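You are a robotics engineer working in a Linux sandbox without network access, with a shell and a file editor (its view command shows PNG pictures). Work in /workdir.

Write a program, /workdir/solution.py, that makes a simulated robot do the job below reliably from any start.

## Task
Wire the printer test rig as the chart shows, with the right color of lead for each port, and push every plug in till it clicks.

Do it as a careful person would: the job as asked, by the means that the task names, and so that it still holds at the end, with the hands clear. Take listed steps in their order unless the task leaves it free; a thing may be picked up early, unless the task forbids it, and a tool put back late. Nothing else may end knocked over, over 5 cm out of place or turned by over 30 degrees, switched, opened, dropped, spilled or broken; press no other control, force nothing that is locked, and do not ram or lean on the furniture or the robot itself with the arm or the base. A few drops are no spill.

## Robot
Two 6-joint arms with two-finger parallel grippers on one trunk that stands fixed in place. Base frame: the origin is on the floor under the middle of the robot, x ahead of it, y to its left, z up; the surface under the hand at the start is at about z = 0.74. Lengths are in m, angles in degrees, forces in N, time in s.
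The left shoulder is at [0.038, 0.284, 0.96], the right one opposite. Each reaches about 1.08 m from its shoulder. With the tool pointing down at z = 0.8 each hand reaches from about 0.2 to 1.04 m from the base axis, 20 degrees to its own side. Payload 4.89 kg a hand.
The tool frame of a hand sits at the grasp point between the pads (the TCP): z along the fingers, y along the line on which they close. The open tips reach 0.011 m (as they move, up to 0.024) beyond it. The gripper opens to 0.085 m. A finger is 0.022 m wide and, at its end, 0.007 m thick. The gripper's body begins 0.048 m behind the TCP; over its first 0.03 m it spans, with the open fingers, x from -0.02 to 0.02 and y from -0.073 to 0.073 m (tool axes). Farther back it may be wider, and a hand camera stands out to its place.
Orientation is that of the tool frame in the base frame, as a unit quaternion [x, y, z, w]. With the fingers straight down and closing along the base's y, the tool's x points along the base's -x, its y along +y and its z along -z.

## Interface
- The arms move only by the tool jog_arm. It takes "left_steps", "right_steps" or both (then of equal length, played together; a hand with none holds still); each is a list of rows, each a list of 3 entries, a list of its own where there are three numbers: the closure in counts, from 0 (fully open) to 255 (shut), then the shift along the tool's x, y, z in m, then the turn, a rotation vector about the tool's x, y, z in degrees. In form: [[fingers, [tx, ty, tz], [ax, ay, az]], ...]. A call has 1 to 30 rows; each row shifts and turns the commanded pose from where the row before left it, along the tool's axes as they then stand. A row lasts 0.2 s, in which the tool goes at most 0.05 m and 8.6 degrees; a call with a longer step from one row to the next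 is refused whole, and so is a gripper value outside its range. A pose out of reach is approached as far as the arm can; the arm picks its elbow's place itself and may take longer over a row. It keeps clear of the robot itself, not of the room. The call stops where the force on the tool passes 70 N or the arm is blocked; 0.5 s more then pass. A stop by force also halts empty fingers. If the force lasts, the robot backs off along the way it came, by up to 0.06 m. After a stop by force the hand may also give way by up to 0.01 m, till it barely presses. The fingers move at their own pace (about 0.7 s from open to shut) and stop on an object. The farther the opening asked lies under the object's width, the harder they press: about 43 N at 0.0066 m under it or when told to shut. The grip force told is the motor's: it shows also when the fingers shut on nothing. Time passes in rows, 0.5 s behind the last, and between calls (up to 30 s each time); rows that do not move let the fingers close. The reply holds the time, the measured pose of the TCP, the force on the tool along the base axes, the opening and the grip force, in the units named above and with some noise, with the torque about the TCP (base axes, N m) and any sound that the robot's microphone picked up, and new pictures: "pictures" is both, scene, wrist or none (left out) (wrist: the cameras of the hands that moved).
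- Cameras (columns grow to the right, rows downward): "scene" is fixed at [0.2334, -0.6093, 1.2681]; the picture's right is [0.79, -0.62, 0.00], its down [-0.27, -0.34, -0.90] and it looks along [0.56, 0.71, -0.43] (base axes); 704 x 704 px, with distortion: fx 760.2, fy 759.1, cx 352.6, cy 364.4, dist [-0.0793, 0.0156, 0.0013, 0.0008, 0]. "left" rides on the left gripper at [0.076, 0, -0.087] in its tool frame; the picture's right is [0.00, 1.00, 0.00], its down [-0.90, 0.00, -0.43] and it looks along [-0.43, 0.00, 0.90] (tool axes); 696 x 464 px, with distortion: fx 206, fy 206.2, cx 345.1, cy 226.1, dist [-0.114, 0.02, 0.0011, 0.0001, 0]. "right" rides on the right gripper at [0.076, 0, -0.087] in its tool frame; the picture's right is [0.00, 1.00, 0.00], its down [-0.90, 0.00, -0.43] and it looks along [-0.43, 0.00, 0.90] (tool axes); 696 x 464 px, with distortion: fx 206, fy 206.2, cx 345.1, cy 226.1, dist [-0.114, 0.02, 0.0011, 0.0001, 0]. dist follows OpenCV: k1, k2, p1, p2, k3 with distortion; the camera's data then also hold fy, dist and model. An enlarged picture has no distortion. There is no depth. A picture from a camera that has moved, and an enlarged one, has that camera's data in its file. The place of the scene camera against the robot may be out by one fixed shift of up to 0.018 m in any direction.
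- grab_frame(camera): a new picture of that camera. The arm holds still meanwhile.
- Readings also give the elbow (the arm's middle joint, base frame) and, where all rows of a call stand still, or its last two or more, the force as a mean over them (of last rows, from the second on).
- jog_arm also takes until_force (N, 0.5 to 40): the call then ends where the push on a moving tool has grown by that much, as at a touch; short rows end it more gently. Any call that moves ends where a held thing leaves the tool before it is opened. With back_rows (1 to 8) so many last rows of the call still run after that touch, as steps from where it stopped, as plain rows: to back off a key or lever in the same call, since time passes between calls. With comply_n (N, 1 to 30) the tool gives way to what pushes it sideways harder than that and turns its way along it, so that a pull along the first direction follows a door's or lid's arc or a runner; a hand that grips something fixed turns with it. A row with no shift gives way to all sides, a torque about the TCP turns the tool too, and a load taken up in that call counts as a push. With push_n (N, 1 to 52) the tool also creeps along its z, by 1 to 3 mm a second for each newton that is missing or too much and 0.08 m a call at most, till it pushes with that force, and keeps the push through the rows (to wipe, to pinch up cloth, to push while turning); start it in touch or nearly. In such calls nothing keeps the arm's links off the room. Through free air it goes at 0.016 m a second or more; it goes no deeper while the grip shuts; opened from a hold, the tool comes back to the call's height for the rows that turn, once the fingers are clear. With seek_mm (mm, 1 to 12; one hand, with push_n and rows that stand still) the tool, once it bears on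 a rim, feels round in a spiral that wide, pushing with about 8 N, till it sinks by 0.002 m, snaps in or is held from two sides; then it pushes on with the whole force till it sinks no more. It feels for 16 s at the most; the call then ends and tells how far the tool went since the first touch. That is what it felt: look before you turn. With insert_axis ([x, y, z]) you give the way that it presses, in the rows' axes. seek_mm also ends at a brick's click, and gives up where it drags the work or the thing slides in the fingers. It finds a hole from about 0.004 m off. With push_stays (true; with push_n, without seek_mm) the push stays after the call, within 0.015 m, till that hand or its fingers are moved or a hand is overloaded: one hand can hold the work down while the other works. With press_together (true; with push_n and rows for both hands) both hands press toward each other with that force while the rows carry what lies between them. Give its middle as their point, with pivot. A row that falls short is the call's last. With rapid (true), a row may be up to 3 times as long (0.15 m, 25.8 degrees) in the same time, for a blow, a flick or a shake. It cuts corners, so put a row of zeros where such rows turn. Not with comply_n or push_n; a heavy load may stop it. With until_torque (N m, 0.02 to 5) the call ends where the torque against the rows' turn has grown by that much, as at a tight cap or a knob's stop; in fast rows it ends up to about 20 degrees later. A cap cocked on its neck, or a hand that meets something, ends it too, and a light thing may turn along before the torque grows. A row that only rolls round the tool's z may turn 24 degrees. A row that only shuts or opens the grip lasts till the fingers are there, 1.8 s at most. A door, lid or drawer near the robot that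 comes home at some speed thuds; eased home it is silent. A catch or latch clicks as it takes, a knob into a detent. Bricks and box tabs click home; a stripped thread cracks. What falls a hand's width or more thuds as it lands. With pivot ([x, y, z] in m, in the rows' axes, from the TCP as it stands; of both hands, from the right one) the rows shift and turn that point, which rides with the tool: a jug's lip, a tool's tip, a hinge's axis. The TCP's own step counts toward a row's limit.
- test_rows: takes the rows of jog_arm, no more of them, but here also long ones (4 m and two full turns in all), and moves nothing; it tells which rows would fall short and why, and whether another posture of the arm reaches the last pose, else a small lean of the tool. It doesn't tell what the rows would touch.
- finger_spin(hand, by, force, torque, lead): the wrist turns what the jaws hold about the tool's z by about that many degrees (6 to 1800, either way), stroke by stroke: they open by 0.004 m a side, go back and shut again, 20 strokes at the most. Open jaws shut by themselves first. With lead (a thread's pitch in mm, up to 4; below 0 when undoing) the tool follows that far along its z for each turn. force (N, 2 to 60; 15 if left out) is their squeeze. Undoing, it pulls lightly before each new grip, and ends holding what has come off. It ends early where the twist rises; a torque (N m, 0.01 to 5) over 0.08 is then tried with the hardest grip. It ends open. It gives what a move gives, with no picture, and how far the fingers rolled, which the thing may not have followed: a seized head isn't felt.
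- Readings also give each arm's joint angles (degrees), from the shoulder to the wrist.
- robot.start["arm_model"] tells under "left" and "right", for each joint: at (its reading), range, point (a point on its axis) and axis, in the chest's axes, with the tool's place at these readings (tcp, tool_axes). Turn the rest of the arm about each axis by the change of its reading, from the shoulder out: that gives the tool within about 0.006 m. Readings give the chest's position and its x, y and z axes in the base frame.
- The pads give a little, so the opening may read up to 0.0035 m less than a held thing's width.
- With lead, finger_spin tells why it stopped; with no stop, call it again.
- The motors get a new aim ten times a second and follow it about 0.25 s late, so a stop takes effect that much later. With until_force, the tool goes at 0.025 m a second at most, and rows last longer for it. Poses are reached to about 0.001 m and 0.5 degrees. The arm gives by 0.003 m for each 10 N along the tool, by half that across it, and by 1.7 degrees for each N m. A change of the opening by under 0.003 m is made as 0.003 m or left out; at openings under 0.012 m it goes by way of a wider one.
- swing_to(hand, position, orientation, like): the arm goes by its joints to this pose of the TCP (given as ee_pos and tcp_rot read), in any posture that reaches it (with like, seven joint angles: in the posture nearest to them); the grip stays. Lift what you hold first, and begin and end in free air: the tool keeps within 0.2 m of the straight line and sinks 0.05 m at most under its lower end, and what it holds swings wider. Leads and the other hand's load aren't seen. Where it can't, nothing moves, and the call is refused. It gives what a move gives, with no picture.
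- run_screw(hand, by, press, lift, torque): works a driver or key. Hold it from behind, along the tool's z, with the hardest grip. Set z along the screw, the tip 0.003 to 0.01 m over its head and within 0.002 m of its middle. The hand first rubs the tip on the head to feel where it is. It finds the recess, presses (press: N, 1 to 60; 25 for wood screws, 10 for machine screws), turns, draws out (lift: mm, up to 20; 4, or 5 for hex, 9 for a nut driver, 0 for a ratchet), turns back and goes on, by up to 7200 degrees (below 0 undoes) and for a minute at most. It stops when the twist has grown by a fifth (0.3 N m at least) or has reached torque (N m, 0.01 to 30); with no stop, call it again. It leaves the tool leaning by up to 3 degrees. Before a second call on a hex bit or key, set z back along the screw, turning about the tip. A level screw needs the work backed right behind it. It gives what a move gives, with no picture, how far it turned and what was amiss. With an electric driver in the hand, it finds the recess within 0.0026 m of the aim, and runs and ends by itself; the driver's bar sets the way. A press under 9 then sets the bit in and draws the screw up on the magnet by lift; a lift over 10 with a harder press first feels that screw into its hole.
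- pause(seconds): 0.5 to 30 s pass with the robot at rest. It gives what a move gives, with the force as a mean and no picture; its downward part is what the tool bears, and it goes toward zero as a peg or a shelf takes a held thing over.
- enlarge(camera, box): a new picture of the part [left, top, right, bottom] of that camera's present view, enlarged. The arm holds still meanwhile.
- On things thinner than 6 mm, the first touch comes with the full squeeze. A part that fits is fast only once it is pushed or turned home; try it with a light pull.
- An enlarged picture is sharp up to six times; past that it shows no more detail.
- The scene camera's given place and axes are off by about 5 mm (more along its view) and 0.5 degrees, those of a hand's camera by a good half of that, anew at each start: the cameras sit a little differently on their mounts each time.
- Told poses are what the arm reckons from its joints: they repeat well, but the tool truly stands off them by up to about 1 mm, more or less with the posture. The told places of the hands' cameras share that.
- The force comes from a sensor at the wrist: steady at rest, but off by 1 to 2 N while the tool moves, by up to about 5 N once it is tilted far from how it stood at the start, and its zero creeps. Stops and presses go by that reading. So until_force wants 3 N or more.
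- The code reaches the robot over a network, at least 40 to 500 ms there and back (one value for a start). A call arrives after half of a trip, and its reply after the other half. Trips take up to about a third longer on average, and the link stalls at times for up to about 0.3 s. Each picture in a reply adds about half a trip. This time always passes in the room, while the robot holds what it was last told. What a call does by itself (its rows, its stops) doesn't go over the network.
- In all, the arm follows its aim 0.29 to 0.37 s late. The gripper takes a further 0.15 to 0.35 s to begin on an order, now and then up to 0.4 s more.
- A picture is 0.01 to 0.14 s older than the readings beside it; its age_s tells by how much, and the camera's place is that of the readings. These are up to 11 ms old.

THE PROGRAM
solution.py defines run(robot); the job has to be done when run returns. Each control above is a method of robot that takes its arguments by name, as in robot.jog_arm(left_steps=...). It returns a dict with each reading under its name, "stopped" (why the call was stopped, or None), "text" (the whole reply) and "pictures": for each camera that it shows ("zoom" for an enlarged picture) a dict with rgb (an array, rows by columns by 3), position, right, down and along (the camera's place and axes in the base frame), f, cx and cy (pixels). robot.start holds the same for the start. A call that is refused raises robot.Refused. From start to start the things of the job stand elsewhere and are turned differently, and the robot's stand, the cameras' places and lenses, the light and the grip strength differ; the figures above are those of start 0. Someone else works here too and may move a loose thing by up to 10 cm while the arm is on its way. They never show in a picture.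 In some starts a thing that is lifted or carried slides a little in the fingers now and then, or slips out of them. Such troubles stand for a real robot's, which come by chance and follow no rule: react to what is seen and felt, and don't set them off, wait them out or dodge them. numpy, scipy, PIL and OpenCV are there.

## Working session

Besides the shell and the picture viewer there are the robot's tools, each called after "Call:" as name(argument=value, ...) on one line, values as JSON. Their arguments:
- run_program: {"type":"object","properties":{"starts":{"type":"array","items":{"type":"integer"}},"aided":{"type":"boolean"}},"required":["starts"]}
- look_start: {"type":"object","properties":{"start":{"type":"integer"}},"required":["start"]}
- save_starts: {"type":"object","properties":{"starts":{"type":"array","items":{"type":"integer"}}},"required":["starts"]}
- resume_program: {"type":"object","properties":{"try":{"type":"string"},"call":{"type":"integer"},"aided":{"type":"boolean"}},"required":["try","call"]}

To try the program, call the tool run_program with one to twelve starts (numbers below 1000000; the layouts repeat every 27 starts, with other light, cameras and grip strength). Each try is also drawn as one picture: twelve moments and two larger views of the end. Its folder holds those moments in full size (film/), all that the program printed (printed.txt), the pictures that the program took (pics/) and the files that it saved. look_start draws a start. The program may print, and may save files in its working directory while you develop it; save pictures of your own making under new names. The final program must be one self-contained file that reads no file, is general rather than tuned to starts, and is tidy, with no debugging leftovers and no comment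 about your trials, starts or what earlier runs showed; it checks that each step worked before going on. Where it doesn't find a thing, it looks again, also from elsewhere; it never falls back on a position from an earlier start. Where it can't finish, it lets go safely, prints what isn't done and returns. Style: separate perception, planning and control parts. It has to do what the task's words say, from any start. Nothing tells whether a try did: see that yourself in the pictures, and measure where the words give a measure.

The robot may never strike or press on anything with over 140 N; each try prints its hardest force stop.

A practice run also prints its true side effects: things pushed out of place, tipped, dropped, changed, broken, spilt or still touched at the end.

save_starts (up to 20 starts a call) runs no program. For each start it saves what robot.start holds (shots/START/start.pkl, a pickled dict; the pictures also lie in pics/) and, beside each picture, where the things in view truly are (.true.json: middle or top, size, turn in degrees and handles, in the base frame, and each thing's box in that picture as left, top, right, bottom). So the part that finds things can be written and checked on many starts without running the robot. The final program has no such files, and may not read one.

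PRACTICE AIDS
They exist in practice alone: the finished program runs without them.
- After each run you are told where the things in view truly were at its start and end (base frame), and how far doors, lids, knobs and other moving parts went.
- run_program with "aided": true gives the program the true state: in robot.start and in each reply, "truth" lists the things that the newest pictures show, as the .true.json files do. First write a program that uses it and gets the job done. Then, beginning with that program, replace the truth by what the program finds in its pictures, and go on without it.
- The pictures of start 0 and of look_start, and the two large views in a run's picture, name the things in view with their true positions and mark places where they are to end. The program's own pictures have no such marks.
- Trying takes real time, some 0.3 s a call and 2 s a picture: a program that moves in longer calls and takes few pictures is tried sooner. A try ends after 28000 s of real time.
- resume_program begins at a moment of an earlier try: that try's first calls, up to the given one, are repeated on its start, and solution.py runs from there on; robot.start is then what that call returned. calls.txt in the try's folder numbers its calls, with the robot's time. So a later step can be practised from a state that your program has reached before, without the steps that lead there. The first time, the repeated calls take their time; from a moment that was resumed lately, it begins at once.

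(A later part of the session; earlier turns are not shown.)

```bash
cd /workdir && cat src/d_chart.py src/e_table.py
```

```text
# ----------------------------------------------------------------------------
# Perception: the chart
# ----------------------------------------------------------------------------

def square_patches(mask, elongation, fullness):
    """The outlines of a mask's four-cornered patches."""
    contours, tree = cv2.findContours(mask.astype(np.uint8), cv2.RETR_CCOMP, cv2.CHAIN_APPROX_NONE)
    patches = []
    for contour, links in zip(contours, tree[0] if contours else []):
        if links[3] < 0 and cv2.contourArea(contour) > 200:
            sides = sorted(cv2.minAreaRect(contour)[1])
            hull = cv2.convexHull(contour)
            if (elongation[0] < sides[1] / sides[0] < elongation[1]
                    and cv2.contourArea(contour) / fullness > cv2.contourArea(hull) > 0.7 * sides[0] * sides[1]):
                patches.append(hull[:, 0].astype(np.float32))
    return patches


def middle_of(outline):
    moments = cv2.moments(outline)
    return np.array([moments["m10"], moments["m01"]]) / moments["m00"]


def column_of(patches, count):
    """So many patches of like size that follow each other evenly down the picture, or None."""
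    if len(patches) < count:
        return None
    middles = np.array([middle_of(patch) for patch in patches])
    areas = np.array([cv2.contourArea(patch) for patch in patches])
    for first, start in enumerate(middles):
        for end in middles:
            step = (end - start) / (count - 1)
            if step[1] > abs(step[0]):
                gaps = np.linalg.norm(start + np.arange(count)[:, None, None] * step - middles, axis=2)
                chosen = gaps.argmin(1)
                if (gaps.min(1).max() < 0.4 * np.linalg.norm(step) and len(set(chosen)) == count
                        and np.abs(np.log(areas[chosen] / areas[first])).max() < 0.8):
                    return [patches[index] for index in chosen]
    return None


def name_boxes(view):
    """The outlines of the chart's device names, row by row, or None."""
    light = cv2.GaussianBlur(grey(view.rgb), (0, 0), 0.7)
    paper = cv2.morphologyEx(light, cv2.MORPH_CLOSE, np.ones((9, 9), np.uint8))
    for faintest in (0.85, 0.91, 0.95):
        boxes = column_of(square_patches(light > faintest * paper, (1.8, 6.0), 0.85), len(PORTS))
        if boxes is not None:
            return boxes
    return None


def chart_extent(view, boxes):
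    """Points that span the chart's table, which runs from the name boxes to the robot's left."""
    pixels = np.concatenate(boxes)
    low, high = pixels.min(0), pixels.max(0)
    width = np.mean([np.ptp(box[:, 0]) for box in boxes])
    spots = corners((low[0] - 0.15 * width, high[0] + 2.3 * width), (low[1] - 0.3 * width, high[1] + 0.3 * width), [0])
    return view.pose[:3, 3] + view.rays(spots[:, :2])


def number_tiles(view, boxes):
    """The outlines of the chart's dark number tiles, row by row, or None."""
    light = cv2.GaussianBlur(view.rgb.max(2).astype(np.float32), (0, 0), 0.6)
    left, top, width, height = cv2.boundingRect(boxes[len(boxes) // 2])
    white = np.percentile(light[top:top + height, left:left + width], 75)
    for darkest in (0.42, 0.33, 0.5):
        _, parts, stats, _ = cv2.connectedComponentsWithStats(np.uint8(light >= darkest * white), connectivity=4)
        dark_or_digit = np.uint8((parts == 0) | (stats[parts, cv2.CC_STAT_AREA] < 0.15 * width * height))
        dark = cv2.morphologyEx(dark_or_digit, cv2.MORPH_OPEN, disc(height / 8 + 1))
        tiles = column_of([tile for tile in square_patches(dark, (1.0, 2.6), 0.6)
                           if 0.08 < cv2.contourArea(tile) / (width * height) < 0.9], len(PORTS))
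        if tiles is not None:
            return tiles
    return None


def chart_plane(view, tiles, boxes):
    """The chart's plane at an assumed size, x up the sheet and y to its left."""
    rays = view.rays([middle_of(patch) for patch in (tiles[0], boxes[0], boxes[-1], tiles[-1])])
    depths = np.abs(np.linalg.svd((rays * [[1], [-1], [1], [-1]]).T)[2][-1])
    a, b, c, d = view.pose[:3, 3] + rays * (0.3 * depths / depths.mean())[:, None]
    left, up = a - b, d - a
    left *= np.sign(left[1]) / np.linalg.norm(left)
    up -= left * (up @ left)
    up *= np.sign(up[2]) / np.linalg.norm(up)
    return frame(np.stack([up, left, np.cross(up, left)], 1), (a + b + c + d) / 4)


def on_plane(view, plane, pixels):
    rays, eye = view.rays(pixels), view.pose[:3, 3]
    return eye + rays * ((plane[:3, 3] - eye) @ plane[:3, 2] / (rays @ plane[:3, 2]))[..., None]


def lettering(view, plane, outline, sign):
    """What is written inside an outline, cut out as bright ink; sign is -1 for dark print."""
    spots = place(inverse(plane), on_plane(view, plane, outline))
    low, high = spots.min(0), spots.max(0)
    rim = 0.09 * (high[0] - low[0])
    grid = Grid(plane, (low[0] + rim, high[0] - rim), (low[1] + rim, high[1] - rim), rim / 6)
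    ink = sign * grey(view.rectify(grid)[0])
    ink = ramp(ink, np.percentile(ink, 30), np.percentile(ink, 99)).astype(np.float32)
    rows, columns = np.nonzero(ink[3:-3, 3:-3] > 0.6)
    return ink[rows.min():rows.max() + 7, columns.min():columns.max() + 7] if len(rows) else ink


def likeness(word, print_):
    """How well a cut-out word matches some part of a piece of print, at any size."""
    largest = min(np.array(print_.shape) / word.shape) * 0.98
    best = (-1.0, None, None)
    for scale in largest * 0.96 ** np.arange(24):
        size = np.maximum(np.round(scale * np.array(word.shape[::-1])), 2).astype(int)
        pattern = cv2.resize(word, size.tolist(), interpolation=cv2.INTER_AREA)
        score, cell = peak(cv2.matchTemplate(print_, pattern, cv2.TM_CCOEFF_NORMED))
        if score > best[0]:
            best = (score, pattern, np.float32([[1, 0, cell[1]], [0, 1, cell[0]]]))
    try:
        return cv2.findTransformECC(best[1], print_, best[2], cv2.MOTION_AFFINE,
                                    (cv2.TERM_CRITERIA_COUNT | cv2.TERM_CRITERIA_EPS, 25, 1e-4), None, 3)[0]
    except cv2.error:
        return best[0]


def pair_off(scores):
    """The column for each row, or None unless this pairing clearly beats every exchange."""
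    columns = linear_sum_assignment(-scores)[1]
    paired = scores[:, columns]
    own = np.diag(paired)
    lead = own[:, None] + own - paired - paired.T + np.eye(len(own))
    return columns if own.min() > 0.8 and lead.min() > 0.03 else None


def label_grid(rig, socket):
    """Where a socket's number or name is printed on the rig."""
    y = SOCKETS[socket, 1]
    if socket in PORTS:
        return Grid(rig @ frame(origin=(-0.025, y, 0.036)), (-0.010, 0.010), (-0.012, 0.012), 0.0004)
    return Grid(rig @ frame(origin=(-0.046, y, 0.012)), (-0.009, 0.009), (-0.031, 0.031), 0.00025)


def read_label(view, rig, socket):
    return grey(view.rectify(label_grid(rig, socket))[0]) * (1 if socket in PORTS else -1)


def bar_colours(view, tile, box):
    """How well the bar between a number tile and its name box fits each colour."""
    start, end = middle_of(tile), middle_of(box)
    across = np.array([0, np.ptp(tile[:, 1])]) * np.linspace(-0.4, 0.4, 25)[:, None, None]
    spots = (start + np.linspace(0.2, 0.6, 30)[:, None] * (end - start) + across).astype(np.float32)
    strip = cv2.remap(view.rgb, spots[..., 0], spots[..., 1], cv2.INTER_LINEAR).astype(np.float32)
    paper = np.median(strip.reshape(-1, 3), 0)
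    scores = [float(np.median(tint.max(0))) for tint in tints(strip / paper).values()]
    return scores + [1 - max(scores)]


def read_chart(view, labels):
    """{colour: (port, device socket)}, by matching the chart's print to the rig's labels; or None."""
    boxes = name_boxes(view)
    tiles = boxes and number_tiles(view, boxes)
    if not tiles:
        return None
    plane = chart_plane(view, tiles, boxes)
    pairings = [pair_off(np.array([bar_colours(view, *row) for row in zip(tiles, boxes)]))]
    for outlines, sockets, sign in ((tiles, PORTS, 1), (boxes, DEVICES, -1)):
        words = [lettering(view, plane, outline, sign) for outline in outlines]
        pairings.append(pair_off(np.array([[likeness(word, labels[s]) for s in sockets] for word in words])))
    if any(pairing is None for pairing in pairings):
        return None
    return {COLOURS[colour]: (PORTS[port], DEVICES[device]) for colour, port, device in zip(*pairings)}


# ----------------------------------------------------------------------------
# Perception: the leads on the table
# ----------------------------------------------------------------------------

def colour_maps(image, table, step):
    """For each colour, how well each cell fits it; table marks cells that are mostly bare table."""
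    image = cv2.GaussianBlur(image.astype(np.float32), (0, 0), 0.0005 / step)
    level = np.median(image[table], 0)
    balanced = image / level
    maps = tints(balanced)
    maps["dark"] = ramp(balanced.max(2), 0.45, 0.3)
    light = balanced.min(2)
    covered = cv2.dilate((sum(maps.values()) > 0.3).astype(np.uint8), disc(0.012 / step)) > 0
    coarse = cv2.resize(np.where(covered | ~table, 1, light), None, fx=step / 0.003, fy=step / 0.003,
                        interpolation=cv2.INTER_AREA)
    ground = cv2.medianBlur(np.clip(coarse * 128, 64, 255).astype(np.uint8), 25).astype(np.float32) / 128
    ground = cv2.resize(cv2.GaussianBlur(ground, (0, 0), 3), light.shape[::-1])
    headroom = np.clip(250 / level.max() / ground - 1, 0.15, 0.36)
    maps["white"] = ramp((light / ground - 1) / headroom, 0.35, 0.7)
    return maps


class PlugPattern:
    """Weights that tell a plug lying on the table from whatever else has its colour."""

    def __init__(self, step):
        self.xs, self.ys = (-0.046, 0.018), (-0.014, 0.014)
        grid = Grid(np.eye(4), self.xs, self.ys, step)
        x, y, _ = np.moveaxis(grid.points(np.moveaxis(np.indices(grid.shape), 0, -1)), -1, 0)

        def patch(back, front, inner, outer):
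            weights = (ramp(x, back - step, back + step) * ramp(x, front + step, front - step)
                       * ramp(abs(y), inner - step, inner + step) * ramp(abs(y), outer + step, outer - step))
            return (weights / weights.sum()).astype(np.float32)

        half = PLUG_WIDTH / 2
        self.body = patch(-PLUG_LENGTH, 0, -1, half)
        self.around = (2 * patch(-PLUG_LENGTH, 0.008, half + 0.001, half + 0.005)
                       + patch(-PLUG_LENGTH - 0.012, -PLUG_LENGTH - 0.001, 0.0045, 0.011)
                       + patch(TONGUE_LENGTH + 0.002, 0.017, -1, half)) / 4
        self.cord = patch(-0.044, -PLUG_LENGTH - 0.002, -1, 0.0015)
        self.tongue = patch(0.001, TONGUE_LENGTH, -1, TONGUE_WIDTH / 2)

    def weights(self, colour):
        """The weights for the colour's own map and for the white one."""
        own = 0.6 * self.body - 0.7 * self.around + 0.2 * self.cord
        return own if colour == "white" else own - 0.15 * self.tongue, 0.2 * self.tongue


class TableMap:
    """The table from above as colour maps, each cell taken from the nearest view."""

    def __init__(self, views, grid, rig):
        self.grid, self.rig, self.pattern = grid, rig, PlugPattern(grid.step)
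        points = grid.points(np.moveaxis(np.indices(grid.shape), 0, -1))
        self.board = np.zeros(grid.shape, np.uint8)
        grid.fill(self.board, place(rig, corners(RIG_BLOCKS[0][:2], RIG_BLOCKS[0][2:4], [0])), 1)
        self.maps = {name: np.zeros(grid.shape, np.float32) for name in (*COLOURS, "dark")}
        nearest = np.full(grid.shape, np.inf)
        for view in views:
            image, seen = view.rectify(grid)
            table = seen & (self.board == 0)
            if np.count_nonzero(table) > 1000:
                away = np.linalg.norm(points - view.pose[:3, 3], axis=2)
                chosen = seen & (away < nearest)
                nearest[chosen] = away[chosen]
                for name, values in colour_maps(image, table, grid.step).items():
                    self.maps[name][chosen] = values[chosen]
        self.seen = np.isfinite(nearest)
        self.plugs = {colour: self.find_plugs(colour) for colour in COLOURS}

    def sample(self, image, points):
        cells = self.grid.cells(points).astype(np.float32)
        return cv2.remap(image, cells[..., 1], cells[..., 0], cv2.INTER_LINEAR)

    def match(self, colour, middle, yaw, reach):
        """The best score and pose of a plug that points at this yaw, its middle near a point."""
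        axes, pattern = turn(Z, yaw), self.pattern
        pose = frame(axes, middle + axes[:, 0] * PLUG_LENGTH / 2)
        patch = Grid(pose, *(np.add(span, (-reach, reach)) for span in (pattern.xs, pattern.ys)), self.grid.step)
        origin, row, column = self.grid.cells(patch.points([[0, 0], [1, 0], [0, 1]]))[:, ::-1]
        warp = np.stack([column - origin, row - origin, origin], 1)
        scores = sum(cv2.matchTemplate(cv2.warpAffine(self.maps[name], warp, patch.shape[::-1],
                                                      flags=cv2.INTER_LINEAR | cv2.WARP_INVERSE_MAP),
                                       weights, cv2.TM_CCORR)
                     for name, weights in zip((colour, "white"), pattern.weights(colour)))
        score, cell = peak(scores)
        return score, frame(axes, place(pose, [*(cell * patch.step - reach), 0]))

    def find_plugs(self, colour):
        """The poses of up to two plugs of a colour that lie on the table, the clearer one first."""
        step, found = self.grid.step, []
        solid = cv2.blur(self.maps[colour] * (self.board == 0), (int(0.011 / step),) * 2) > 0.75
        count, _, stats, middles = cv2.connectedComponentsWithStats(solid.astype(np.uint8))
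        for index in range(1, count):
            if 1e-5 < stats[index, cv2.CC_STAT_AREA] * step ** 2 < 8e-4:
                middle = self.grid.points(middles[index, ::-1])
                _, pose = max((self.match(colour, middle, yaw, 0.008) for yaw in range(0, 360, 15)),
                              key=lambda fit: fit[0])
                middle = place(pose, -X * PLUG_LENGTH / 2)
                found.append(max((self.match(colour, middle, heading(pose) + yaw, 0.003)
                                  for yaw in np.arange(-12, 12.1, 1.5)), key=lambda fit: fit[0]))
        poses = [pose for score, pose in sorted(found, key=lambda fit: -fit[0]) if score > 0.6]
        return [frame(pose[:3, :3], [*pose[:2, 3], self.rig[2, 3] + PLUG_THICKNESS / 2])
                for pose in poses if distance(pose, poses[0]) < CORD_LENGTH + 3 * PLUG_LENGTH + 0.02][:2]

    def uncovered(self, colour):
        """True if the lead shows unbroken from plug to plug, so that no other lies across it."""
        parts = cv2.connectedComponents(cv2.dilate((self.maps[colour] > 0.5).astype(np.uint8),
                                                   np.ones((2, 2), np.uint8)))[1]
        cells = [self.grid.cells(place(plug, -X * PLUG_LENGTH / 2)).astype(int) for plug in self.plugs[colour]]
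        return len(cells) == 2 and parts[tuple(cells[0])] == parts[tuple(cells[1])]

    def cord_from(self, colour, plug, length):
        """Poses along the cord behind a plug, 5 mm apart, x pointing back towards the plug."""
        at, poses = shifted(plug, -plug[:3, 0] * PLUG_LENGTH), []
        bends = [frame(turn(Z, bend)) for bend in sorted(range(-30, 31, 3), key=abs)]
        ahead = corners(np.linspace(-0.012, -0.004, 5), (-0.0015, 0, 0.0015), [0])
        while len(poses) * 0.005 < length:
            fits = self.sample(self.maps[colour], np.array([place(at @ bend, ahead) for bend in bends])).mean(1)
            if fits.max() < 0.4:
                break
            at = at @ bends[int(fits.argmax())] @ frame(origin=-0.005 * X)
            poses.append(at)
        return poses

    def heights(self, colour, spared):
        """How high things stand over the table, leaving out one cord and some of its plugs."""
        grid, step = self.grid, self.grid.step
        body = corners((-PLUG_LENGTH, TONGUE_LENGTH), (-PLUG_WIDTH / 2, PLUG_WIDTH / 2), [0])
        bodies, own = np.zeros((2, *grid.shape), np.uint8)
        for other in (other for plugs in self.plugs.values() for other in plugs):
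            grid.fill(own if any(other is plug for plug in spared) else bodies, place(other, body), 1)
        near_plugs = cv2.dilate(bodies | own, disc(0.012 / step)) > 0
        free = cv2.dilate(self.board, disc(0.008 / step)) == 0
        heights = np.zeros(grid.shape, np.float32)
        for name, values in self.maps.items():
            mask = (values > 0.6) & free
            bulky = cv2.morphologyEx((mask & ~near_plugs).astype(np.uint8), cv2.MORPH_OPEN, disc(0.009 / step))
            heights = np.maximum(heights, 0.025 * bulky)
            if name in COLOURS and name != colour:
                thin = cv2.morphologyEx((mask & (own == 0)).astype(np.uint8), cv2.MORPH_OPEN, disc(0.002 / step))
                heights = np.maximum(heights, CORD_WIDTH * thin)
        heights = np.maximum(heights, PLUG_THICKNESS * bodies).astype(np.float32)
        return cv2.dilate(heights, disc(0.003 / step))
```

```bash
cd /workdir && python - <<'E'
import ast,re,collections
src=open('solution.py').read(); t=ast.parse(src)
used=collections.Counter()
for n in ast.walk(t):
    if isinstance(n,ast.Name) and isinstance(n.ctx,ast.Load): used[n.id]+=1
    if isinstance(n,ast.Attribute) and isinstance(n.ctx,ast.Load): used[n.attr]+=1
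defs=set()
for n in ast.walk(t):
    if isinstance(n,(ast.FunctionDef,ast.ClassDef)): defs.add(n.name)
    if isinstance(n,ast.Name) and isinstance(n.ctx,ast.Store): defs.add(n.id)
    if isinstance(n,ast.Attribute) and isinstance(n.ctx,ast.Store): defs.add(n.attr)
    if isinstance(n,ast.arg): defs.add(n.arg)
print('unused',[d for d in defs if not used[d]])
import builtins
names={n.id for n in ast.walk(t) if isinstance(n,ast.Name)}
print('undefined',[x for x in names if x not in defs and not hasattr(builtins,x)])
print(re.findall(r'print\(.*',src))
E
md5sum solution.py; cp solution.py final_candidate_1.py
```

```text
unused ['__init__', 'run', '_']
undefined ['Rotation', 'trouble', 'minimize', 'np', 'refusal', 'linear_sum_assignment', 'least_squares', 'cv2']
['print(f"A step went wrong: {trouble}.")', 'print(f"With the {colour} lead, {trouble}.")', 'print(f"The {colour} lead has come loose.")', 'print(f"Not done: no lead is wired, as {trouble}.")', 'print(f"Not done: these leads are not wired: {\', \'.join(left_over)}." if left_over else "All leads are wired.")']
dd595256df8f3e2cc807c08dbc3ec9ae  solution.py
```

Call:
run_program(starts=[108,109,110,111,112,113,114,115,116,117,118,119])

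```text
start 108: the program ran to its end; ended at 841 s after 407 calls; force stops 0; side effects: none; picture: runs/026_start108/film.png
truly, at the start (base frame, m): motor lead middle [0.734, -0.03, 0.743]; motor plug middle [0.733, 0.193, 0.746], turned 1.0 degrees; motor plug middle [0.738, -0.254, 0.746], turned -177.0 degrees; motor lead middle [0.785, -0.058, 0.743]; motor plug middle [0.772, 0.164, 0.746], turned 3.0 degrees; motor plug middle [0.814, -0.279, 0.746], turned -174.0 degrees; motor lead middle [0.672, 0.035, 0.743]; motor plug middle [0.67, 0.258, 0.746], turned 0.0 degrees; motor plug middle [0.673, -0.189, 0.746], turned -180.0 degrees; motor lead middle [0.817, -0.008, 0.743]; motor plug middle [0.806, 0.214, 0.746], turned 5.0 degrees; motor plug middle [0.779, -0.224, 0.746], turned 156.0 degrees; motor lead middle [0.747, 0.041, 0.743]; motor plug middle [0.747, 0.264, 0.746], turned 0.0 degrees; motor plug middle [0.747, -0.183, 0.746], turned -179.0 degrees; servo middle [0.762, -0.36, 0.749], turned -84.0 degrees
truly, at the end (base frame, m): motor lead middle [0.925, 0.129, 0.913]; motor plug middle [0.877, 0.17, 0.817], turned 90.0 degrees; motor plug middle [0.895, 0.104, 0.8], turned 90.0 degrees; motor lead middle [0.917, 0.152, 0.914]; motor plug middle [0.877, 0.235, 0.817], turned 90.0 degrees; motor plug middle [0.894, 0.072, 0.8], turned 89.0 degrees; motor lead middle [0.914, -0.09, 0.902]; motor plug middle [0.894, 0.039, 0.8], turned 89.0 degrees; motor plug middle [0.877, -0.22, 0.817], turned 90.0 degrees; motor lead middle [0.916, -0.071, 0.915]; motor plug middle [0.894, 0.008, 0.8], turned 89.0 degrees; motor plug middle [0.877, -0.155, 0.817], turned 90.0 degrees; motor lead middle [0.92, -0.055, 0.915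]; motor plug middle [0.894, -0.024, 0.8], turned 91.0 degrees; motor plug middle [0.877, -0.09, 0.818], turned 90.0 degrees; servo middle [0.762, -0.36, 0.749], turned -84.0 degrees
truly, parts that move: mailer left inner wall turns from 90 (shut) to 0 (open) degrees: -0 at the start, -0 to -0 on the way, -0 at the end
With the white lead, a plug did not click into its socket.
All leads are wired.

start 109: the program ran to its end; ended at 654 s after 320 calls; force stops 0; side effects: none; picture: runs/026_start109/film.png
truly, at the start (base frame, m): motor lead middle [0.664, 0.022, 0.743]; motor plug middle [0.671, 0.245, 0.746], turned 0.0 degrees; motor plug middle [0.642, -0.201, 0.746], turned 172.0 degrees; motor lead middle [0.719, 0.006, 0.743]; motor plug middle [0.723, 0.229, 0.746], turned -1.0 degrees; motor plug middle [0.715, -0.218, 0.746], turned 179.0 degrees; motor lead middle [0.63, 0.138, 0.743]; motor plug middle [0.617, 0.361, 0.746], turned 3.0 degrees; motor plug middle [0.64, -0.085, 0.746], turned 180.0 degrees; motor lead middle [0.753, 0.036, 0.743]; motor plug middle [0.757, 0.259, 0.746], turned -1.0 degrees; motor plug middle [0.748, -0.188, 0.746], turned 179.0 degrees; motor lead middle [0.685, 0.16, 0.743]; motor plug middle [0.68, 0.383, 0.746], turned 1.0 degrees; motor plug middle [0.689, -0.063, 0.746], turned -179.0 degrees; knurled nut middle [0.74, 0.43, 0.747], turned -90.0 degrees
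truly, at the end (base frame, m): motor lead middle [0.88, 0.183, 0.91]; motor plug middle [0.827, 0.22, 0.817], turned 89.0 degrees; motor plug middle [0.844, 0.154, 0.8], turned 90.0 degrees; motor lead middle [0.874, 0.2, 0.912]; motor plug middle [0.828, 0.285, 0.818], turned 90.0 degrees; motor plug middle [0.844, 0.122, 0.8], turned 90.0 degrees; motor lead middle [0.866, -0.038, 0.9]; motor plug middle [0.844, 0.09, 0.8], turned 89.0 degrees; motor plug middle [0.828, -0.17, 0.818], turned 90.0 degrees; motor lead middle [0.857, -0.022, 0.918]; motor plug middle [0.844, 0.058, 0.799], turned 90.0 degrees; motor plug middle [0.827, -0.105, 0.817], turned 90.0 degrees; motor lead middle [0.871, -0.006, 0.915]; motor plug middle [0.844, 0.026, 0.8], turned 91.0 degrees; motor plug middle [0.827, -0.04, 0.817], turned 90.0 degrees; servo middle [0.712, -0.31, 0.749], turned -84.0 degrees
All leads are wired.

start 110: the program ran to its end; ended at 650 s after 320 calls; force stops 0; side effects: none; picture: runs/026_start110/film.png
truly, at the start (base frame, m): motor lead middle [0.652, -0.073, 0.744]; motor plug middle [0.686, 0.143, 0.746], turned -17.0 degrees; motor plug middle [0.677, -0.291, 0.746], turned -167.0 degrees; motor lead middle [0.731, -0.046, 0.743]; motor plug middle [0.731, 0.177, 0.746], turned 0.0 degrees; motor plug middle [0.731, -0.269, 0.746], turned 180.0 degrees; motor lead middle [0.634, -0.078, 0.743]; motor plug middle [0.629, 0.146, 0.746], turned 1.0 degrees; motor plug middle [0.64, -0.301, 0.746], turned -179.0 degrees; motor lead middle [0.762, -0.01, 0.743]; motor plug middle [0.762, 0.213, 0.746], turned 0.0 degrees; motor plug middle [0.762, -0.233, 0.746], turned 180.0 degrees; motor lead middle [0.685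, -0.012, 0.743]; motor plug middle [0.669, 0.21, 0.746], turned 1.0 degrees; motor plug middle [0.694, -0.235, 0.746], turned 180.0 degrees; servo middle [0.712, -0.41, 0.749], turned -84.0 degrees
truly, at the end (base frame, m): motor lead middle [0.864, 0.08, 0.918]; motor plug middle [0.827, 0.12, 0.818], turned 91.0 degrees; motor plug middle [0.844, 0.054, 0.8], turned 90.0 degrees; motor lead middle [0.879, 0.102, 0.908]; motor plug middle [0.827, 0.185, 0.817], turned 90.0 degrees; motor plug middle [0.844, 0.022, 0.8], turned 90.0 degrees; motor lead middle [0.868, -0.139, 0.899]; motor plug middle [0.844, -0.01, 0.8], turned 89.0 degrees; motor plug middle [0.827, -0.27, 0.817], turned 90.0 degrees; motor lead middle [0.856, -0.122, 0.918]; motor plug middle [0.844, -0.042, 0.8], turned 89.0 degrees; motor plug middle [0.827, -0.205, 0.818], turned 90.0 degrees; motor lead middle [0.867, -0.104, 0.917]; motor plug middle [0.844, -0.074, 0.8], turned 89.0 degrees; motor plug middle [0.827, -0.14, 0.817], turned 90.0 degrees; servo middle [0.712, -0.41, 0.749], turned -84.0 degrees
All leads are wired.

start 111: the program ran to its end; ended at 617 s after 289 calls; force stops 0; side effects: none; picture: runs/026_start111/film.png
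truly, at the start (base frame, m): motor lead middle [0.703, -0.084, 0.743]; motor plug middle [0.709, 0.139, 0.746], turned -2.0 degrees; motor plug middle [0.695, -0.308, 0.746], turned 178.0 degrees; motor lead middle [0.778, -0.07, 0.743]; motor plug middle [0.792, 0.153, 0.746], turned -5.0 degrees; motor plug middle [0.767, -0.294, 0.746], turned 177.0 degrees; motor lead middle [0.7, -0.007, 0.744]; motor plug middle [0.695, 0.216, 0.746], turned 0.0 degrees; motor plug middle [0.746, -0.222, 0.746], turned -154.0 degrees; motor lead middle [0.819, 0.039, 0.743]; motor plug middle [0.836, 0.262, 0.746], turned -4.0 degrees; motor plug middle [0.802, -0.184, 0.746], turned 176.0 degrees; motor lead middle [0.765, 0.039, 0.743]; motor plug middle [0.783, 0.261, 0.746], turned -12.0 degrees; motor plug middle [0.755, -0.184, 0.746], turned 176.0 degrees; servo middle [0.762, -0.41, 0.749], turned -84.0 degrees
truly, at the end (base frame, m): motor lead middle [0.916, 0.078, 0.917]; motor plug middle [0.877, 0.12, 0.817], turned 90.0 degrees; motor plug middle [0.894, 0.054, 0.799], turned 91.0 degrees; motor lead middle [0.918, 0.098, 0.913]; motor plug middle [0.877, 0.185, 0.817], turned 90.0 degrees; motor plug middle [0.894, 0.021, 0.8], turned 90.0 degrees; motor lead middle [0.899, -0.138, 0.906]; motor plug middle [0.894, -0.01, 0.8], turned 90.0 degrees; motor plug middle [0.877, -0.27, 0.817], turned 90.0 degrees; motor lead middle [0.899, -0.121, 0.919]; motor plug middle [0.894, -0.042, 0.799], turned 91.0 degrees; motor plug middle [0.877, -0.205, 0.817], turned 90.0 degrees; motor lead middle [0.913, -0.104, 0.919]; motor plug middle [0.894, -0.074, 0.8], turned 89.0 degrees; motor plug middle [0.877, -0.14, 0.817], turned 90.0 degrees; servo middle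 [0.762, -0.41, 0.749], turned -84.0 degrees
All leads are wired.

start 112: the program ran to its end; ended at 701 s after 353 calls; force stops 0; side effects: none; picture: runs/026_start112/film.png
truly, at the start (base frame, m): motor lead middle [0.707, 0.047, 0.743]; motor plug middle [0.676, 0.262, 0.746], turned -8.0 degrees; motor plug middle [0.751, -0.168, 0.746], turned 179.0 degrees; motor lead middle [0.709, 0.054, 0.744]; motor plug middle [0.741, 0.274, 0.746], turned -7.0 degrees; motor plug middle [0.689, -0.168, 0.746], turned 179.0 degrees; motor lead middle [0.657, 0.132, 0.743]; motor plug middle [0.662, 0.355, 0.746], turned -2.0 degrees; motor plug middle [0.651, -0.092, 0.746], turned 179.0 degrees; motor lead middle [0.762, 0.121, 0.743]; motor plug middle [0.762, 0.344, 0.746], turned 0.0 degrees; motor plug middle [0.761, -0.103, 0.746], turned -180.0 degrees; motor lead middle [0.7, 0.211, 0.743]; motor plug middle [0.697, 0.434, 0.746], turned 2.0 degrees; motor plug middle [0.689, -0.011, 0.746], turned -178.0 degrees; knurled nut middle [0.74, 0.48, 0.747], turned -90.0 degrees
truly, at the end (base frame, m): motor lead middle [0.872, 0.232, 0.914]; motor plug middle [0.827, 0.27, 0.817], turned 90.0 degrees; motor plug middle [0.844, 0.204, 0.799], turned 90.0 degrees; motor lead middle [0.873, 0.249, 0.911]; motor plug middle [0.827, 0.335, 0.817], turned 89.0 degrees; motor plug middle [0.844, 0.172, 0.8], turned 90.0 degrees; motor lead middle [0.861, 0.012, 0.903]; motor plug middle [0.844, 0.14, 0.8], turned 90.0 degrees; motor plug middle [0.827, -0.12, 0.817], turned 90.0 degrees; motor lead middle [0.848, 0.03, 0.919]; motor plug middle [0.844, 0.108, 0.799], turned 90.0 degrees; motor plug middle [0.827, -0.055, 0.817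], turned 90.0 degrees; motor lead middle [0.855, 0.047, 0.921]; motor plug middle [0.844, 0.076, 0.8], turned 90.0 degrees; motor plug middle [0.827, 0.01, 0.817], turned 91.0 degrees; servo middle [0.712, -0.26, 0.749], turned -84.0 degrees
All leads are wired.

start 113: the program ran to its end; ended at 933 s after 400 calls; force stops 0; side effects: none; picture: runs/026_start113/film.png
truly, at the start (base frame, m): motor lead middle [0.702, -0.106, 0.743]; motor plug middle [0.669, 0.111, 0.746], turned -7.0 degrees; motor plug middle [0.751, -0.322, 0.746], turned -173.0 degrees; motor lead middle [0.718, -0.079, 0.743]; motor plug middle [0.729, 0.144, 0.746], turned -2.0 degrees; motor plug middle [0.701, -0.301, 0.746], turned 180.0 degrees; motor lead middle [0.652, 0.064, 0.743]; motor plug middle [0.656, 0.287, 0.746], turned -1.0 degrees; motor plug middle [0.647, -0.16, 0.746], turned 179.0 degrees; motor lead middle [0.756, -0.027, 0.743]; motor plug middle [0.758, 0.196, 0.746], turned -1.0 degrees; motor plug middle [0.753, -0.251, 0.746], turned 180.0 degrees; motor lead middle [0.702, 0.043, 0.744]; motor plug middle [0.715, 0.266, 0.746], turned -5.0 degrees; motor plug middle [0.679, -0.179, 0.746], turned 175.0 degrees; servo middle [0.712, -0.41, 0.749], turned -84.0 degrees
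truly, at the end (base frame, m): motor lead middle [0.873, 0.083, 0.915]; motor plug middle [0.828, 0.12, 0.818], turned 90.0 degrees; motor plug middle [0.844, 0.054, 0.8], turned 89.0 degrees; motor lead middle [0.861, 0.1, 0.917]; motor plug middle [0.827, 0.185, 0.817], turned 90.0 degrees; motor plug middle [0.844, 0.022, 0.8], turned 90.0 degrees; motor lead middle [0.862, -0.138, 0.902]; motor plug middle [0.845, -0.01, 0.8], turned 90.0 degrees; motor plug middle [0.827, -0.27, 0.817], turned 91.0 degrees; motor lead middle [0.849, -0.12, 0.919]; motor plug middle [0.844, -0.042, 0.799], turned 90.0 degrees; motor plug middle [0.827, -0.205, 0.817], turned 90.0 degrees; motor lead middle [0.87, -0.106, 0.916]; motor plug middle [0.844, -0.075, 0.8], turned 91.0 degrees; motor plug middle [0.827, -0.14, 0.818], turned 90.0 degrees; servo middle [0.712, -0.41, 0.749], turned -84.0 degrees
With the blue lead, a plug did not click into its socket.
All leads are wired.

start 114: the program ran to its end; ended at 636 s after 285 calls; force stops 0; side effects: none; picture: runs/026_start114/film.png
truly, at the start (base frame, m): motor lead middle [0.685, -0.015, 0.743]; motor plug middle [0.679, 0.209, 0.746], turned 1.0 degrees; motor plug middle [0.691, -0.238, 0.746], turned -179.0 degrees; motor lead middle [0.73, 0.004, 0.743]; motor plug middle [0.721, 0.227, 0.746], turned 5.0 degrees; motor plug middle [0.731, -0.22, 0.746], turned 180.0 degrees; motor lead middle [0.628, 0.072, 0.743]; motor plug middle [0.616, 0.295, 0.746], turned 3.0 degrees; motor plug middle [0.64, -0.152, 0.746], turned -177.0 degrees; motor lead middle [0.748, 0.06, 0.743]; motor plug middle [0.739, 0.283, 0.746], turned 8.0 degrees; motor plug middle [0.756, -0.163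, 0.746], turned -178.0 degrees; motor lead middle [0.695, 0.135, 0.743]; motor plug middle [0.686, 0.359, 0.746], turned 2.0 degrees; motor plug middle [0.703, -0.088, 0.746], turned -178.0 degrees; knurled nut middle [0.74, 0.38, 0.747], turned -90.0 degrees
truly, at the end (base frame, m): motor lead middle [0.866, 0.131, 0.918]; motor plug middle [0.827, 0.17, 0.817], turned 89.0 degrees; motor plug middle [0.845, 0.104, 0.8], turned 90.0 degrees; motor lead middle [0.87, 0.148, 0.912]; motor plug middle [0.827, 0.235, 0.817], turned 89.0 degrees; motor plug middle [0.844, 0.072, 0.8], turned 91.0 degrees; motor lead middle [0.869, -0.089, 0.898]; motor plug middle [0.844, 0.04, 0.799], turned 89.0 degrees; motor plug middle [0.827, -0.22, 0.817], turned 90.0 degrees; motor lead middle [0.869, -0.072, 0.914]; motor plug middle [0.844, 0.008, 0.8], turned 89.0 degrees; motor plug middle [0.828, -0.155, 0.818], turned 90.0 degrees; motor lead middle [0.869, -0.053, 0.916]; motor plug middle [0.844, -0.024, 0.799], turned 89.0 degrees; motor plug middle [0.827, -0.09, 0.818], turned 90.0 degrees; servo middle [0.712, -0.36, 0.749], turned -84.0 degrees
All leads are wired.

start 115: the program ran to its end; ended at 603 s after 312 calls; force stops 0; side effects: none; picture: runs/026_start115/film.png
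truly, at the start (base frame, m): motor lead middle [0.67, -0.015, 0.743]; motor plug middle [0.678, 0.208, 0.746], turned -2.0 degrees; motor plug middle [0.661, -0.239, 0.746], turned 178.0 degrees; motor lead middle [0.731, 0.054, 0.743]; motor plug middle [0.731, 0.277, 0.746], turned 0.0 degrees; motor plug middle [0.731, -0.17, 0.746], turned 180.0 degrees; motor lead middle [0.647, 0.094, 0.743]; motor plug middle [0.656, 0.317, 0.746], turned -3.0 degrees; motor plug middle [0.637, -0.129, 0.746], turned 177.0 degrees; motor lead middle [0.749, 0.113, 0.743]; motor plug middle [0.741, 0.336, 0.746], turned 2.0 degrees; motor plug middle [0.755, -0.11, 0.746], turned -178.0 degrees; motor lead middle [0.708, 0.121, 0.743]; motor plug middle [0.706, 0.345, 0.746], turned 1.0 degrees; motor plug middle [0.71, -0.102, 0.746], turned -179.0 degrees; servo middle [0.712, -0.31, 0.749], turned -84.0 degrees
truly, at the end (base frame, m): motor lead middle [0.871, 0.181, 0.915]; motor plug middle [0.827, 0.22, 0.817], turned 89.0 degrees; motor plug middle [0.844, 0.154, 0.8], turned 89.0 degrees; motor lead middle [0.865, 0.198, 0.915]; motor plug middle [0.827, 0.285, 0.817], turned 90.0 degrees; motor plug middle [0.844, 0.122, 0.799], turned 90.0 degrees; motor lead middle [0.862, -0.038, 0.901]; motor plug middle [0.844, 0.09, 0.8], turned 89.0 degrees; motor plug middle [0.827, -0.17, 0.818], turned 90.0 degrees; motor lead middle [0.86, -0.021, 0.917]; motor plug middle [0.844, 0.058, 0.799], turned 89.0 degrees; motor plug middle [0.828, -0.105, 0.818], turned 89.0 degrees; motor lead middle [0.869, -0.006, 0.916]; motor plug middle [0.844, 0.025, 0.8], turned 89.0 degrees; motor plug middle [0.827, -0.04, 0.817], turned 90.0 degrees; servo middle [0.712,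 -0.31, 0.749], turned -84.0 degrees
All leads are wired.

start 116: the program ran to its end; ended at 591 s after 289 calls; force stops 0; side effects: none; picture: runs/026_start116/film.png
truly, at the start (base frame, m): motor lead middle [0.719, -0.143, 0.743]; motor plug middle [0.722, 0.081, 0.746], turned -1.0 degrees; motor plug middle [0.716, -0.366, 0.746], turned 179.0 degrees; motor lead middle [0.781, -0.096, 0.743]; motor plug middle [0.781, 0.127, 0.746], turned 0.0 degrees; motor plug middle [0.781, -0.32, 0.746], turned 180.0 degrees; motor lead middle [0.685, -0.082, 0.743]; motor plug middle [0.686, 0.141, 0.746], turned -1.0 degrees; motor plug middle [0.682, -0.306, 0.746], turned 179.0 degrees; motor lead middle [0.812, -0.06, 0.743]; motor plug middle [0.812, 0.163, 0.746], turned 0.0 degrees; motor plug middle [0.812, -0.284, 0.746], turned 180.0 degrees; motor lead middle [0.744, -0.012, 0.743]; motor plug middle [0.752, 0.211, 0.746], turned -2.0 degrees; motor plug middle [0.736, -0.235, 0.746], turned 178.0 degrees; servo middle [0.762, -0.46, 0.749], turned -84.0 degrees
truly, at the end (base frame, m): motor lead middle [0.932, 0.032, 0.909]; motor plug middle [0.877, 0.07, 0.817], turned 90.0 degrees; motor plug middle [0.894, 0.004, 0.8], turned 90.0 degrees; motor lead middle [0.926, 0.051, 0.91]; motor plug middle [0.877, 0.135, 0.817], turned 89.0 degrees; motor plug middle [0.894, -0.028, 0.799], turned 90.0 degrees; motor lead middle [0.921, -0.189, 0.897]; motor plug middle [0.894, -0.06, 0.8], turned 89.0 degrees; motor plug middle [0.877, -0.32, 0.817], turned 90.0 degrees; motor lead middle [0.909, -0.173, 0.917]; motor plug middle [0.894, -0.092, 0.799], turned 89.0 degrees; motor plug middle [0.877, -0.255, 0.818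], turned 90.0 degrees; motor lead middle [0.927, -0.157, 0.912]; motor plug middle [0.894, -0.124, 0.8], turned 89.0 degrees; motor plug middle [0.877, -0.19, 0.817], turned 90.0 degrees; servo middle [0.762, -0.46, 0.749], turned -84.0 degrees
All leads are wired.

start 117: the program ran to its end; ended at 1052 s after 454 calls; force stops 0; side effects: none; picture: runs/026_start117/film.png
truly, at the start (base frame, m): motor lead middle [0.719, 0.033, 0.743]; motor plug middle [0.727, 0.256, 0.746], turned -2.0 degrees; motor plug middle [0.71, -0.191, 0.746], turned 178.0 degrees; motor lead middle [0.793, 0.028, 0.743]; motor plug middle [0.782, 0.251, 0.746], turned 3.0 degrees; motor plug middle [0.806, -0.195, 0.746], turned -174.0 degrees; motor lead middle [0.682, 0.004, 0.743]; motor plug middle [0.686, 0.228, 0.746], turned -1.0 degrees; motor plug middle [0.677, -0.219, 0.746], turned 179.0 degrees; motor lead middle [0.812, 0.09, 0.743]; motor plug middle [0.812, 0.313, 0.746], turned 0.0 degrees; motor plug middle [0.812, -0.134, 0.746], turned -180.0 degrees; motor lead middle [0.743, 0.118, 0.743]; motor plug middle [0.738, 0.341, 0.746], turned 1.0 degrees; motor plug middle [0.748, -0.106, 0.746], turned -179.0 degrees; servo middle [0.762, -0.31, 0.749], turned -84.0 degrees
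truly, at the end (base frame, m): motor lead middle [0.949, 0.198, 0.891]; motor plug middle [0.877, 0.22, 0.817], turned 89.0 degrees; motor plug middle [0.894, 0.154, 0.8], turned 89.0 degrees; motor lead middle [0.924, 0.202, 0.911]; motor plug middle [0.877, 0.285, 0.817], turned 90.0 degrees; motor plug middle [0.894, 0.122, 0.799], turned 90.0 degrees; motor lead middle [0.91, -0.038, 0.903]; motor plug middle [0.894, 0.09, 0.8], turned 90.0 degrees; motor plug middle [0.877, -0.17, 0.817], turned 91.0 degrees; motor lead middle [0.952, -0.025, 0.881]; motor plug middle [0.894, 0.058, 0.799], turned 90.0 degrees; motor plug middle [0.877, -0.105, 0.818], turned 90.0 degrees; motor lead middle [0.951, -0.012, 0.882]; motor plug middle [0.894, 0.026, 0.8], turned 90.0 degrees; motor plug middle [0.877, -0.04, 0.817], turned 90.0 degrees; servo middle [0.762, -0.31, 0.749], turned -84.0 degrees
With the blue lead, a move was cut short (stopped in row 12 (left hand): the held thing left the tool; the commanded pose is now the measured one).
With the red lead, a plug did not click into its socket.
With the green lead, a move was cut short (stopped in row 7 (left hand): the held thing left the tool; the commanded pose is now the measured one).
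All leads are wired.

start 118: the program ran to its end; ended at 759 s after 352 calls; force stops 0; side effects: none; picture: runs/026_start118/film.png
truly, at the start (base frame, m): motor lead middle [0.66, -0.011, 0.743]; motor plug middle [0.67, 0.212, 0.746], turned -4.0 degrees; motor plug middle [0.653, -0.235, 0.746], turned 178.0 degrees; motor lead middle [0.731, 0.054, 0.743]; motor plug middle [0.731, 0.277, 0.746], turned 0.0 degrees; motor plug middle [0.731, -0.17, 0.746], turned 180.0 degrees; motor lead middle [0.655, 0.151, 0.743]; motor plug middle [0.673, 0.374, 0.746], turned -5.0 degrees; motor plug middle [0.64, -0.071, 0.746], turned 176.0 degrees; motor lead middle [0.762, 0.09, 0.743]; motor plug middle [0.762, 0.313, 0.746], turned 0.0 degrees; motor plug middle [0.762, -0.134, 0.746], turned 180.0 degrees; motor lead middle [0.697, 0.084, 0.743]; motor plug middle [0.694, 0.308, 0.746], turned 1.0 degrees; motor plug middle [0.698, -0.139, 0.746], turned -179.0 degrees; knurled nut middle [0.74, 0.43, 0.747], turned -90.0 degrees
truly, at the end (base frame, m): motor lead middle [0.889, 0.184, 0.904]; motor plug middle [0.827, 0.22, 0.818], turned 90.0 degrees; motor plug middle [0.844, 0.154, 0.8], turned 89.0 degrees; motor lead middle [0.875, 0.201, 0.91]; motor plug middle [0.827, 0.285, 0.818], turned 90.0 degrees; motor plug middle [0.844, 0.122, 0.8], turned 90.0 degrees; motor lead middle [0.866, -0.038, 0.9]; motor plug middle [0.844, 0.09, 0.8], turned 90.0 degrees; motor plug middle [0.827, -0.17, 0.817], turned 90.0 degrees; motor lead middle [0.87, -0.02, 0.913]; motor plug middle [0.844, 0.058, 0.8], turned 89.0 degrees; motor plug middle [0.827, -0.105, 0.818], turned 90.0 degrees; motor lead middle [0.874, -0.006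, 0.913]; motor plug middle [0.844, 0.026, 0.8], turned 91.0 degrees; motor plug middle [0.827, -0.04, 0.817], turned 90.0 degrees; servo middle [0.712, -0.31, 0.749], turned -84.0 degrees
With the green lead, a move was cut short (stopped in row 14 (left hand): the held thing left the tool; the commanded pose is now the measured one).
All leads are wired.

start 119: the program ran to its end; ended at 620 s after 312 calls; force stops 0; side effects: none; picture: runs/026_start119/film.png
truly, at the start (base frame, m): motor lead middle [0.721, 0.118, 0.743]; motor plug middle [0.731, 0.341, 0.746], turned -2.0 degrees; motor plug middle [0.711, -0.105, 0.746], turned 177.0 degrees; motor lead middle [0.762, -0.029, 0.743]; motor plug middle [0.774, 0.193, 0.746], turned 0.0 degrees; motor plug middle [0.733, -0.251, 0.746], turned 175.0 degrees; motor lead middle [0.704, 0.049, 0.743]; motor plug middle [0.71, 0.272, 0.746], turned -2.0 degrees; motor plug middle [0.696, -0.174, 0.746], turned 178.0 degrees; motor lead middle [0.797, 0.056, 0.743]; motor plug middle [0.791, 0.279, 0.746], turned 3.0 degrees; motor plug middle [0.798, -0.168, 0.746], turned -179.0 degrees; motor lead middle [0.752, 0.04, 0.743]; motor plug middle [0.75, 0.263, 0.746], turned 0.0 degrees; motor plug middle [0.767, -0.183, 0.746], turned -169.0 degrees; servo middle [0.762, -0.36, 0.749], turned -84.0 degrees
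truly, at the end (base frame, m): motor lead middle [0.906, 0.127, 0.92]; motor plug middle [0.877, 0.17, 0.817], turned 90.0 degrees; motor plug middle [0.894, 0.104, 0.799], turned 90.0 degrees; motor lead middle [0.906, 0.15, 0.918]; motor plug middle [0.877, 0.235, 0.817], turned 90.0 degrees; motor plug middle [0.894, 0.072, 0.8], turned 89.0 degrees; motor lead middle [0.909, -0.088, 0.903]; motor plug middle [0.894, 0.04, 0.799], turned 89.0 degrees; motor plug middle [0.877, -0.22, 0.818], turned 90.0 degrees; motor lead middle [0.924, -0.074, 0.911]; motor plug middle [0.894, 0.007, 0.8], turned 89.0 degrees; motor plug middle [0.877, -0.155, 0.817], turned 90.0 degrees; motor lead middle [0.922, -0.056, 0.914]; motor plug middle [0.894, -0.024, 0.799], turned 89.0 degrees; motor plug middle [0.877, -0.09, 0.817], turned 90.0 degrees; servo middle [0.762, -0.36, 0.749], turned -84.0 degrees
All leads are wired.
```

```bash
cd /workdir && md5sum solution.py final_candidate_1.py && ls runs | grep 026_ && ls runs/026_start117 runs/026_start117/film && for s in $(seq 108 119); do echo "== $s"; cat runs/026_start$s/printed.txt; done; head -5 runs/026_start117/calls.txt | cut -c1-250
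```

```text
dd595256df8f3e2cc807c08dbc3ec9ae  solution.py
dd595256df8f3e2cc807c08dbc3ec9ae  final_candidate_1.py
026_start108
026_start109
026_start110
026_start111
026_start112
026_start113
026_start114
026_start115
026_start116
026_start117
026_start118
026_start119
runs/026_start117:
calls.txt
film
film.png
pics
printed.txt
solution.py

runs/026_start117/film:
00_0s.png
01_42s.png
02_84s.png
03_112s.png
04_163s.png
05_244s.png
06_340s.png
07_472s.png
08_653s.png
09_769s.png
10_906s.png
11_1052s.png
== 108
With the white lead, a plug did not click into its socket.
All leads are wired.
== 109
All leads are wired.
== 110
All leads are wired.
== 111
All leads are wired.
== 112
All leads are wired.
== 113
With the blue lead, a plug did not click into its socket.
All leads are wired.
== 114
All leads are wired.
== 115
All leads are wired.
== 116
All leads are wired.
== 117
With the blue lead, a move was cut short (stopped in row 12 (left hand): the held thing left the tool; the commanded pose is now the measured one).
With the red lead, a plug did not click into its socket.
With the green lead, a move was cut short (stopped in row 7 (left hand): the held thing left the tool; the commanded pose is now the measured one).
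All leads are wired.
== 118
With the green lead, a move was cut short (stopped in row 14 (left hand): the held thing left the tool; the commanded pose is now the measured one).
All leads are wired.
== 119
All leads are wired.
1 2.9 s jog_arm
2 4.2 s pause
3 4.5 s enlarge
4 5.0 s enlarge
5 9.0 s jog_arm
```

View /workdir/runs/026_start117/film.png

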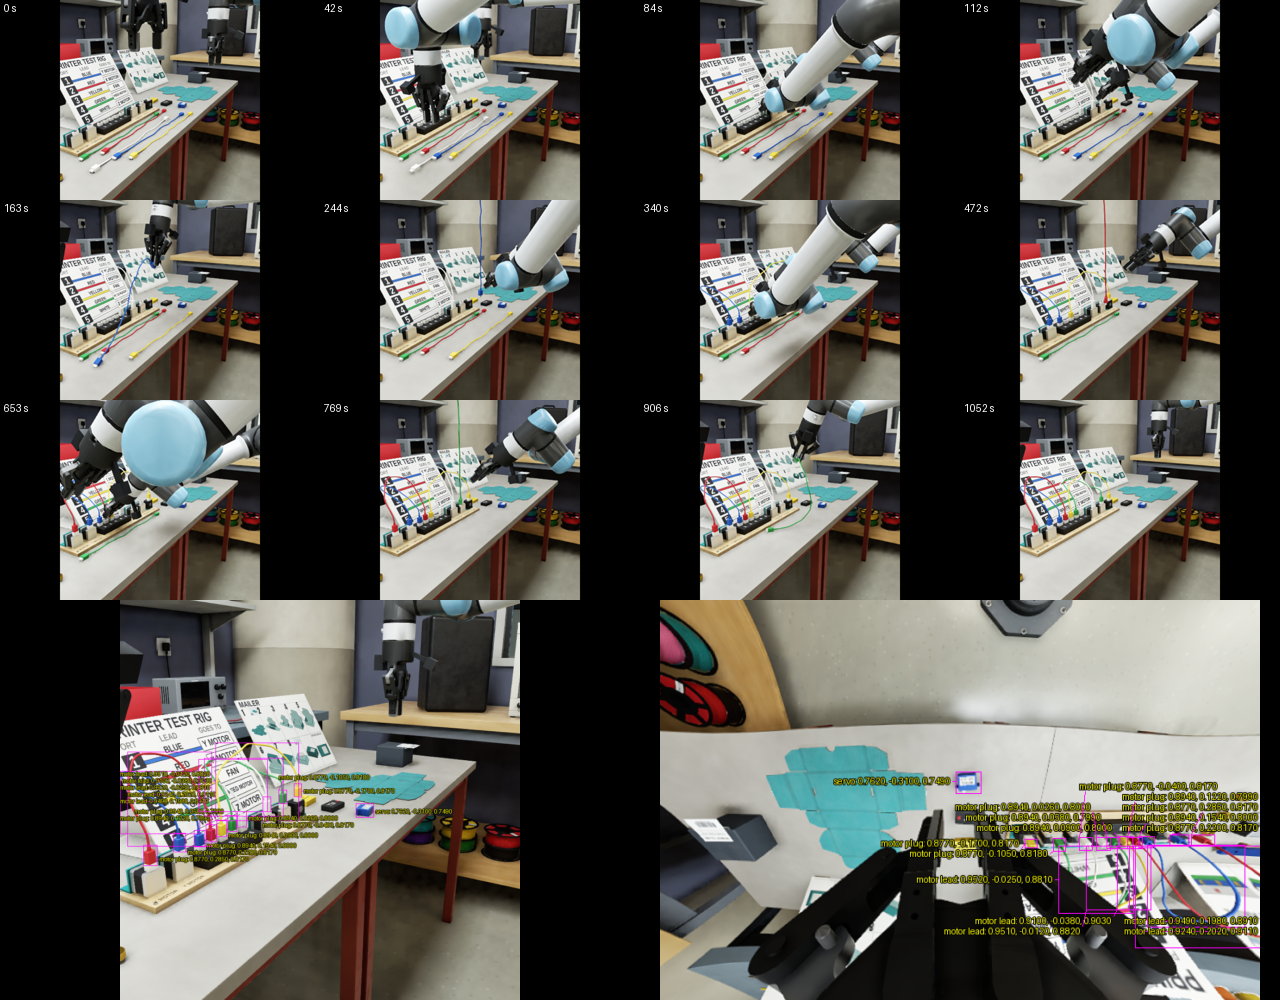

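```bash
cd /workdir && python - <<'E'
import glob,cv2,numpy as np,os
print(sorted(os.listdir('runs/026_start108/pics'))[:40])
for name,starts in (('a',range(108,114)),('b',range(114,120))):
    tiles=[]
    for s in starts:
        fs=sorted(glob.glob(f'runs/026_start{s}/film/*.png'))
        im=cv2.imread(fs[-1]); h,w=im.shape[:2]
        c=im[int(h*0.18):int(h*0.82),0:int(w*0.70)]
        c=cv2.resize(c,(600,548),interpolation=cv2.INTER_CUBIC)
        cv2.putText(c,str(s),(500,530),0,1.0,(0,0,255),2); tiles.append(c)
    cv2.imwrite(f'v/end_{name}.png',np.vstack([np.hstack(tiles[:3]),np.hstack(tiles[3:])]))
E
```

```text
['000_left.json', '000_left.png', '000_right.json', '000_right.png', '000_scene.json', '000_scene.png', '003_zoom.json', '003_zoom.png', '004_zoom.json', '004_zoom.png', '008_zoom.json', '008_zoom.png', '009_zoom.json', '009_zoom.png', '012_zoom.json', '012_zoom.png', '013_zoom.json', '013_zoom.png', '017_zoom.json', '017_zoom.png', '018_zoom.json', '018_zoom.png', '021_zoom.json', '021_zoom.png', '022_zoom.json', '022_zoom.png', '026_zoom.json', '026_zoom.png', '027_zoom.json', '027_zoom.png', '031_zoom.json', '031_zoom.png', '032_zoom.json', '032_zoom.png', '033_zoom.json', '033_zoom.png', '034_zoom.json', '034_zoom.png', '038_zoom.json', '038_zoom.png']
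```

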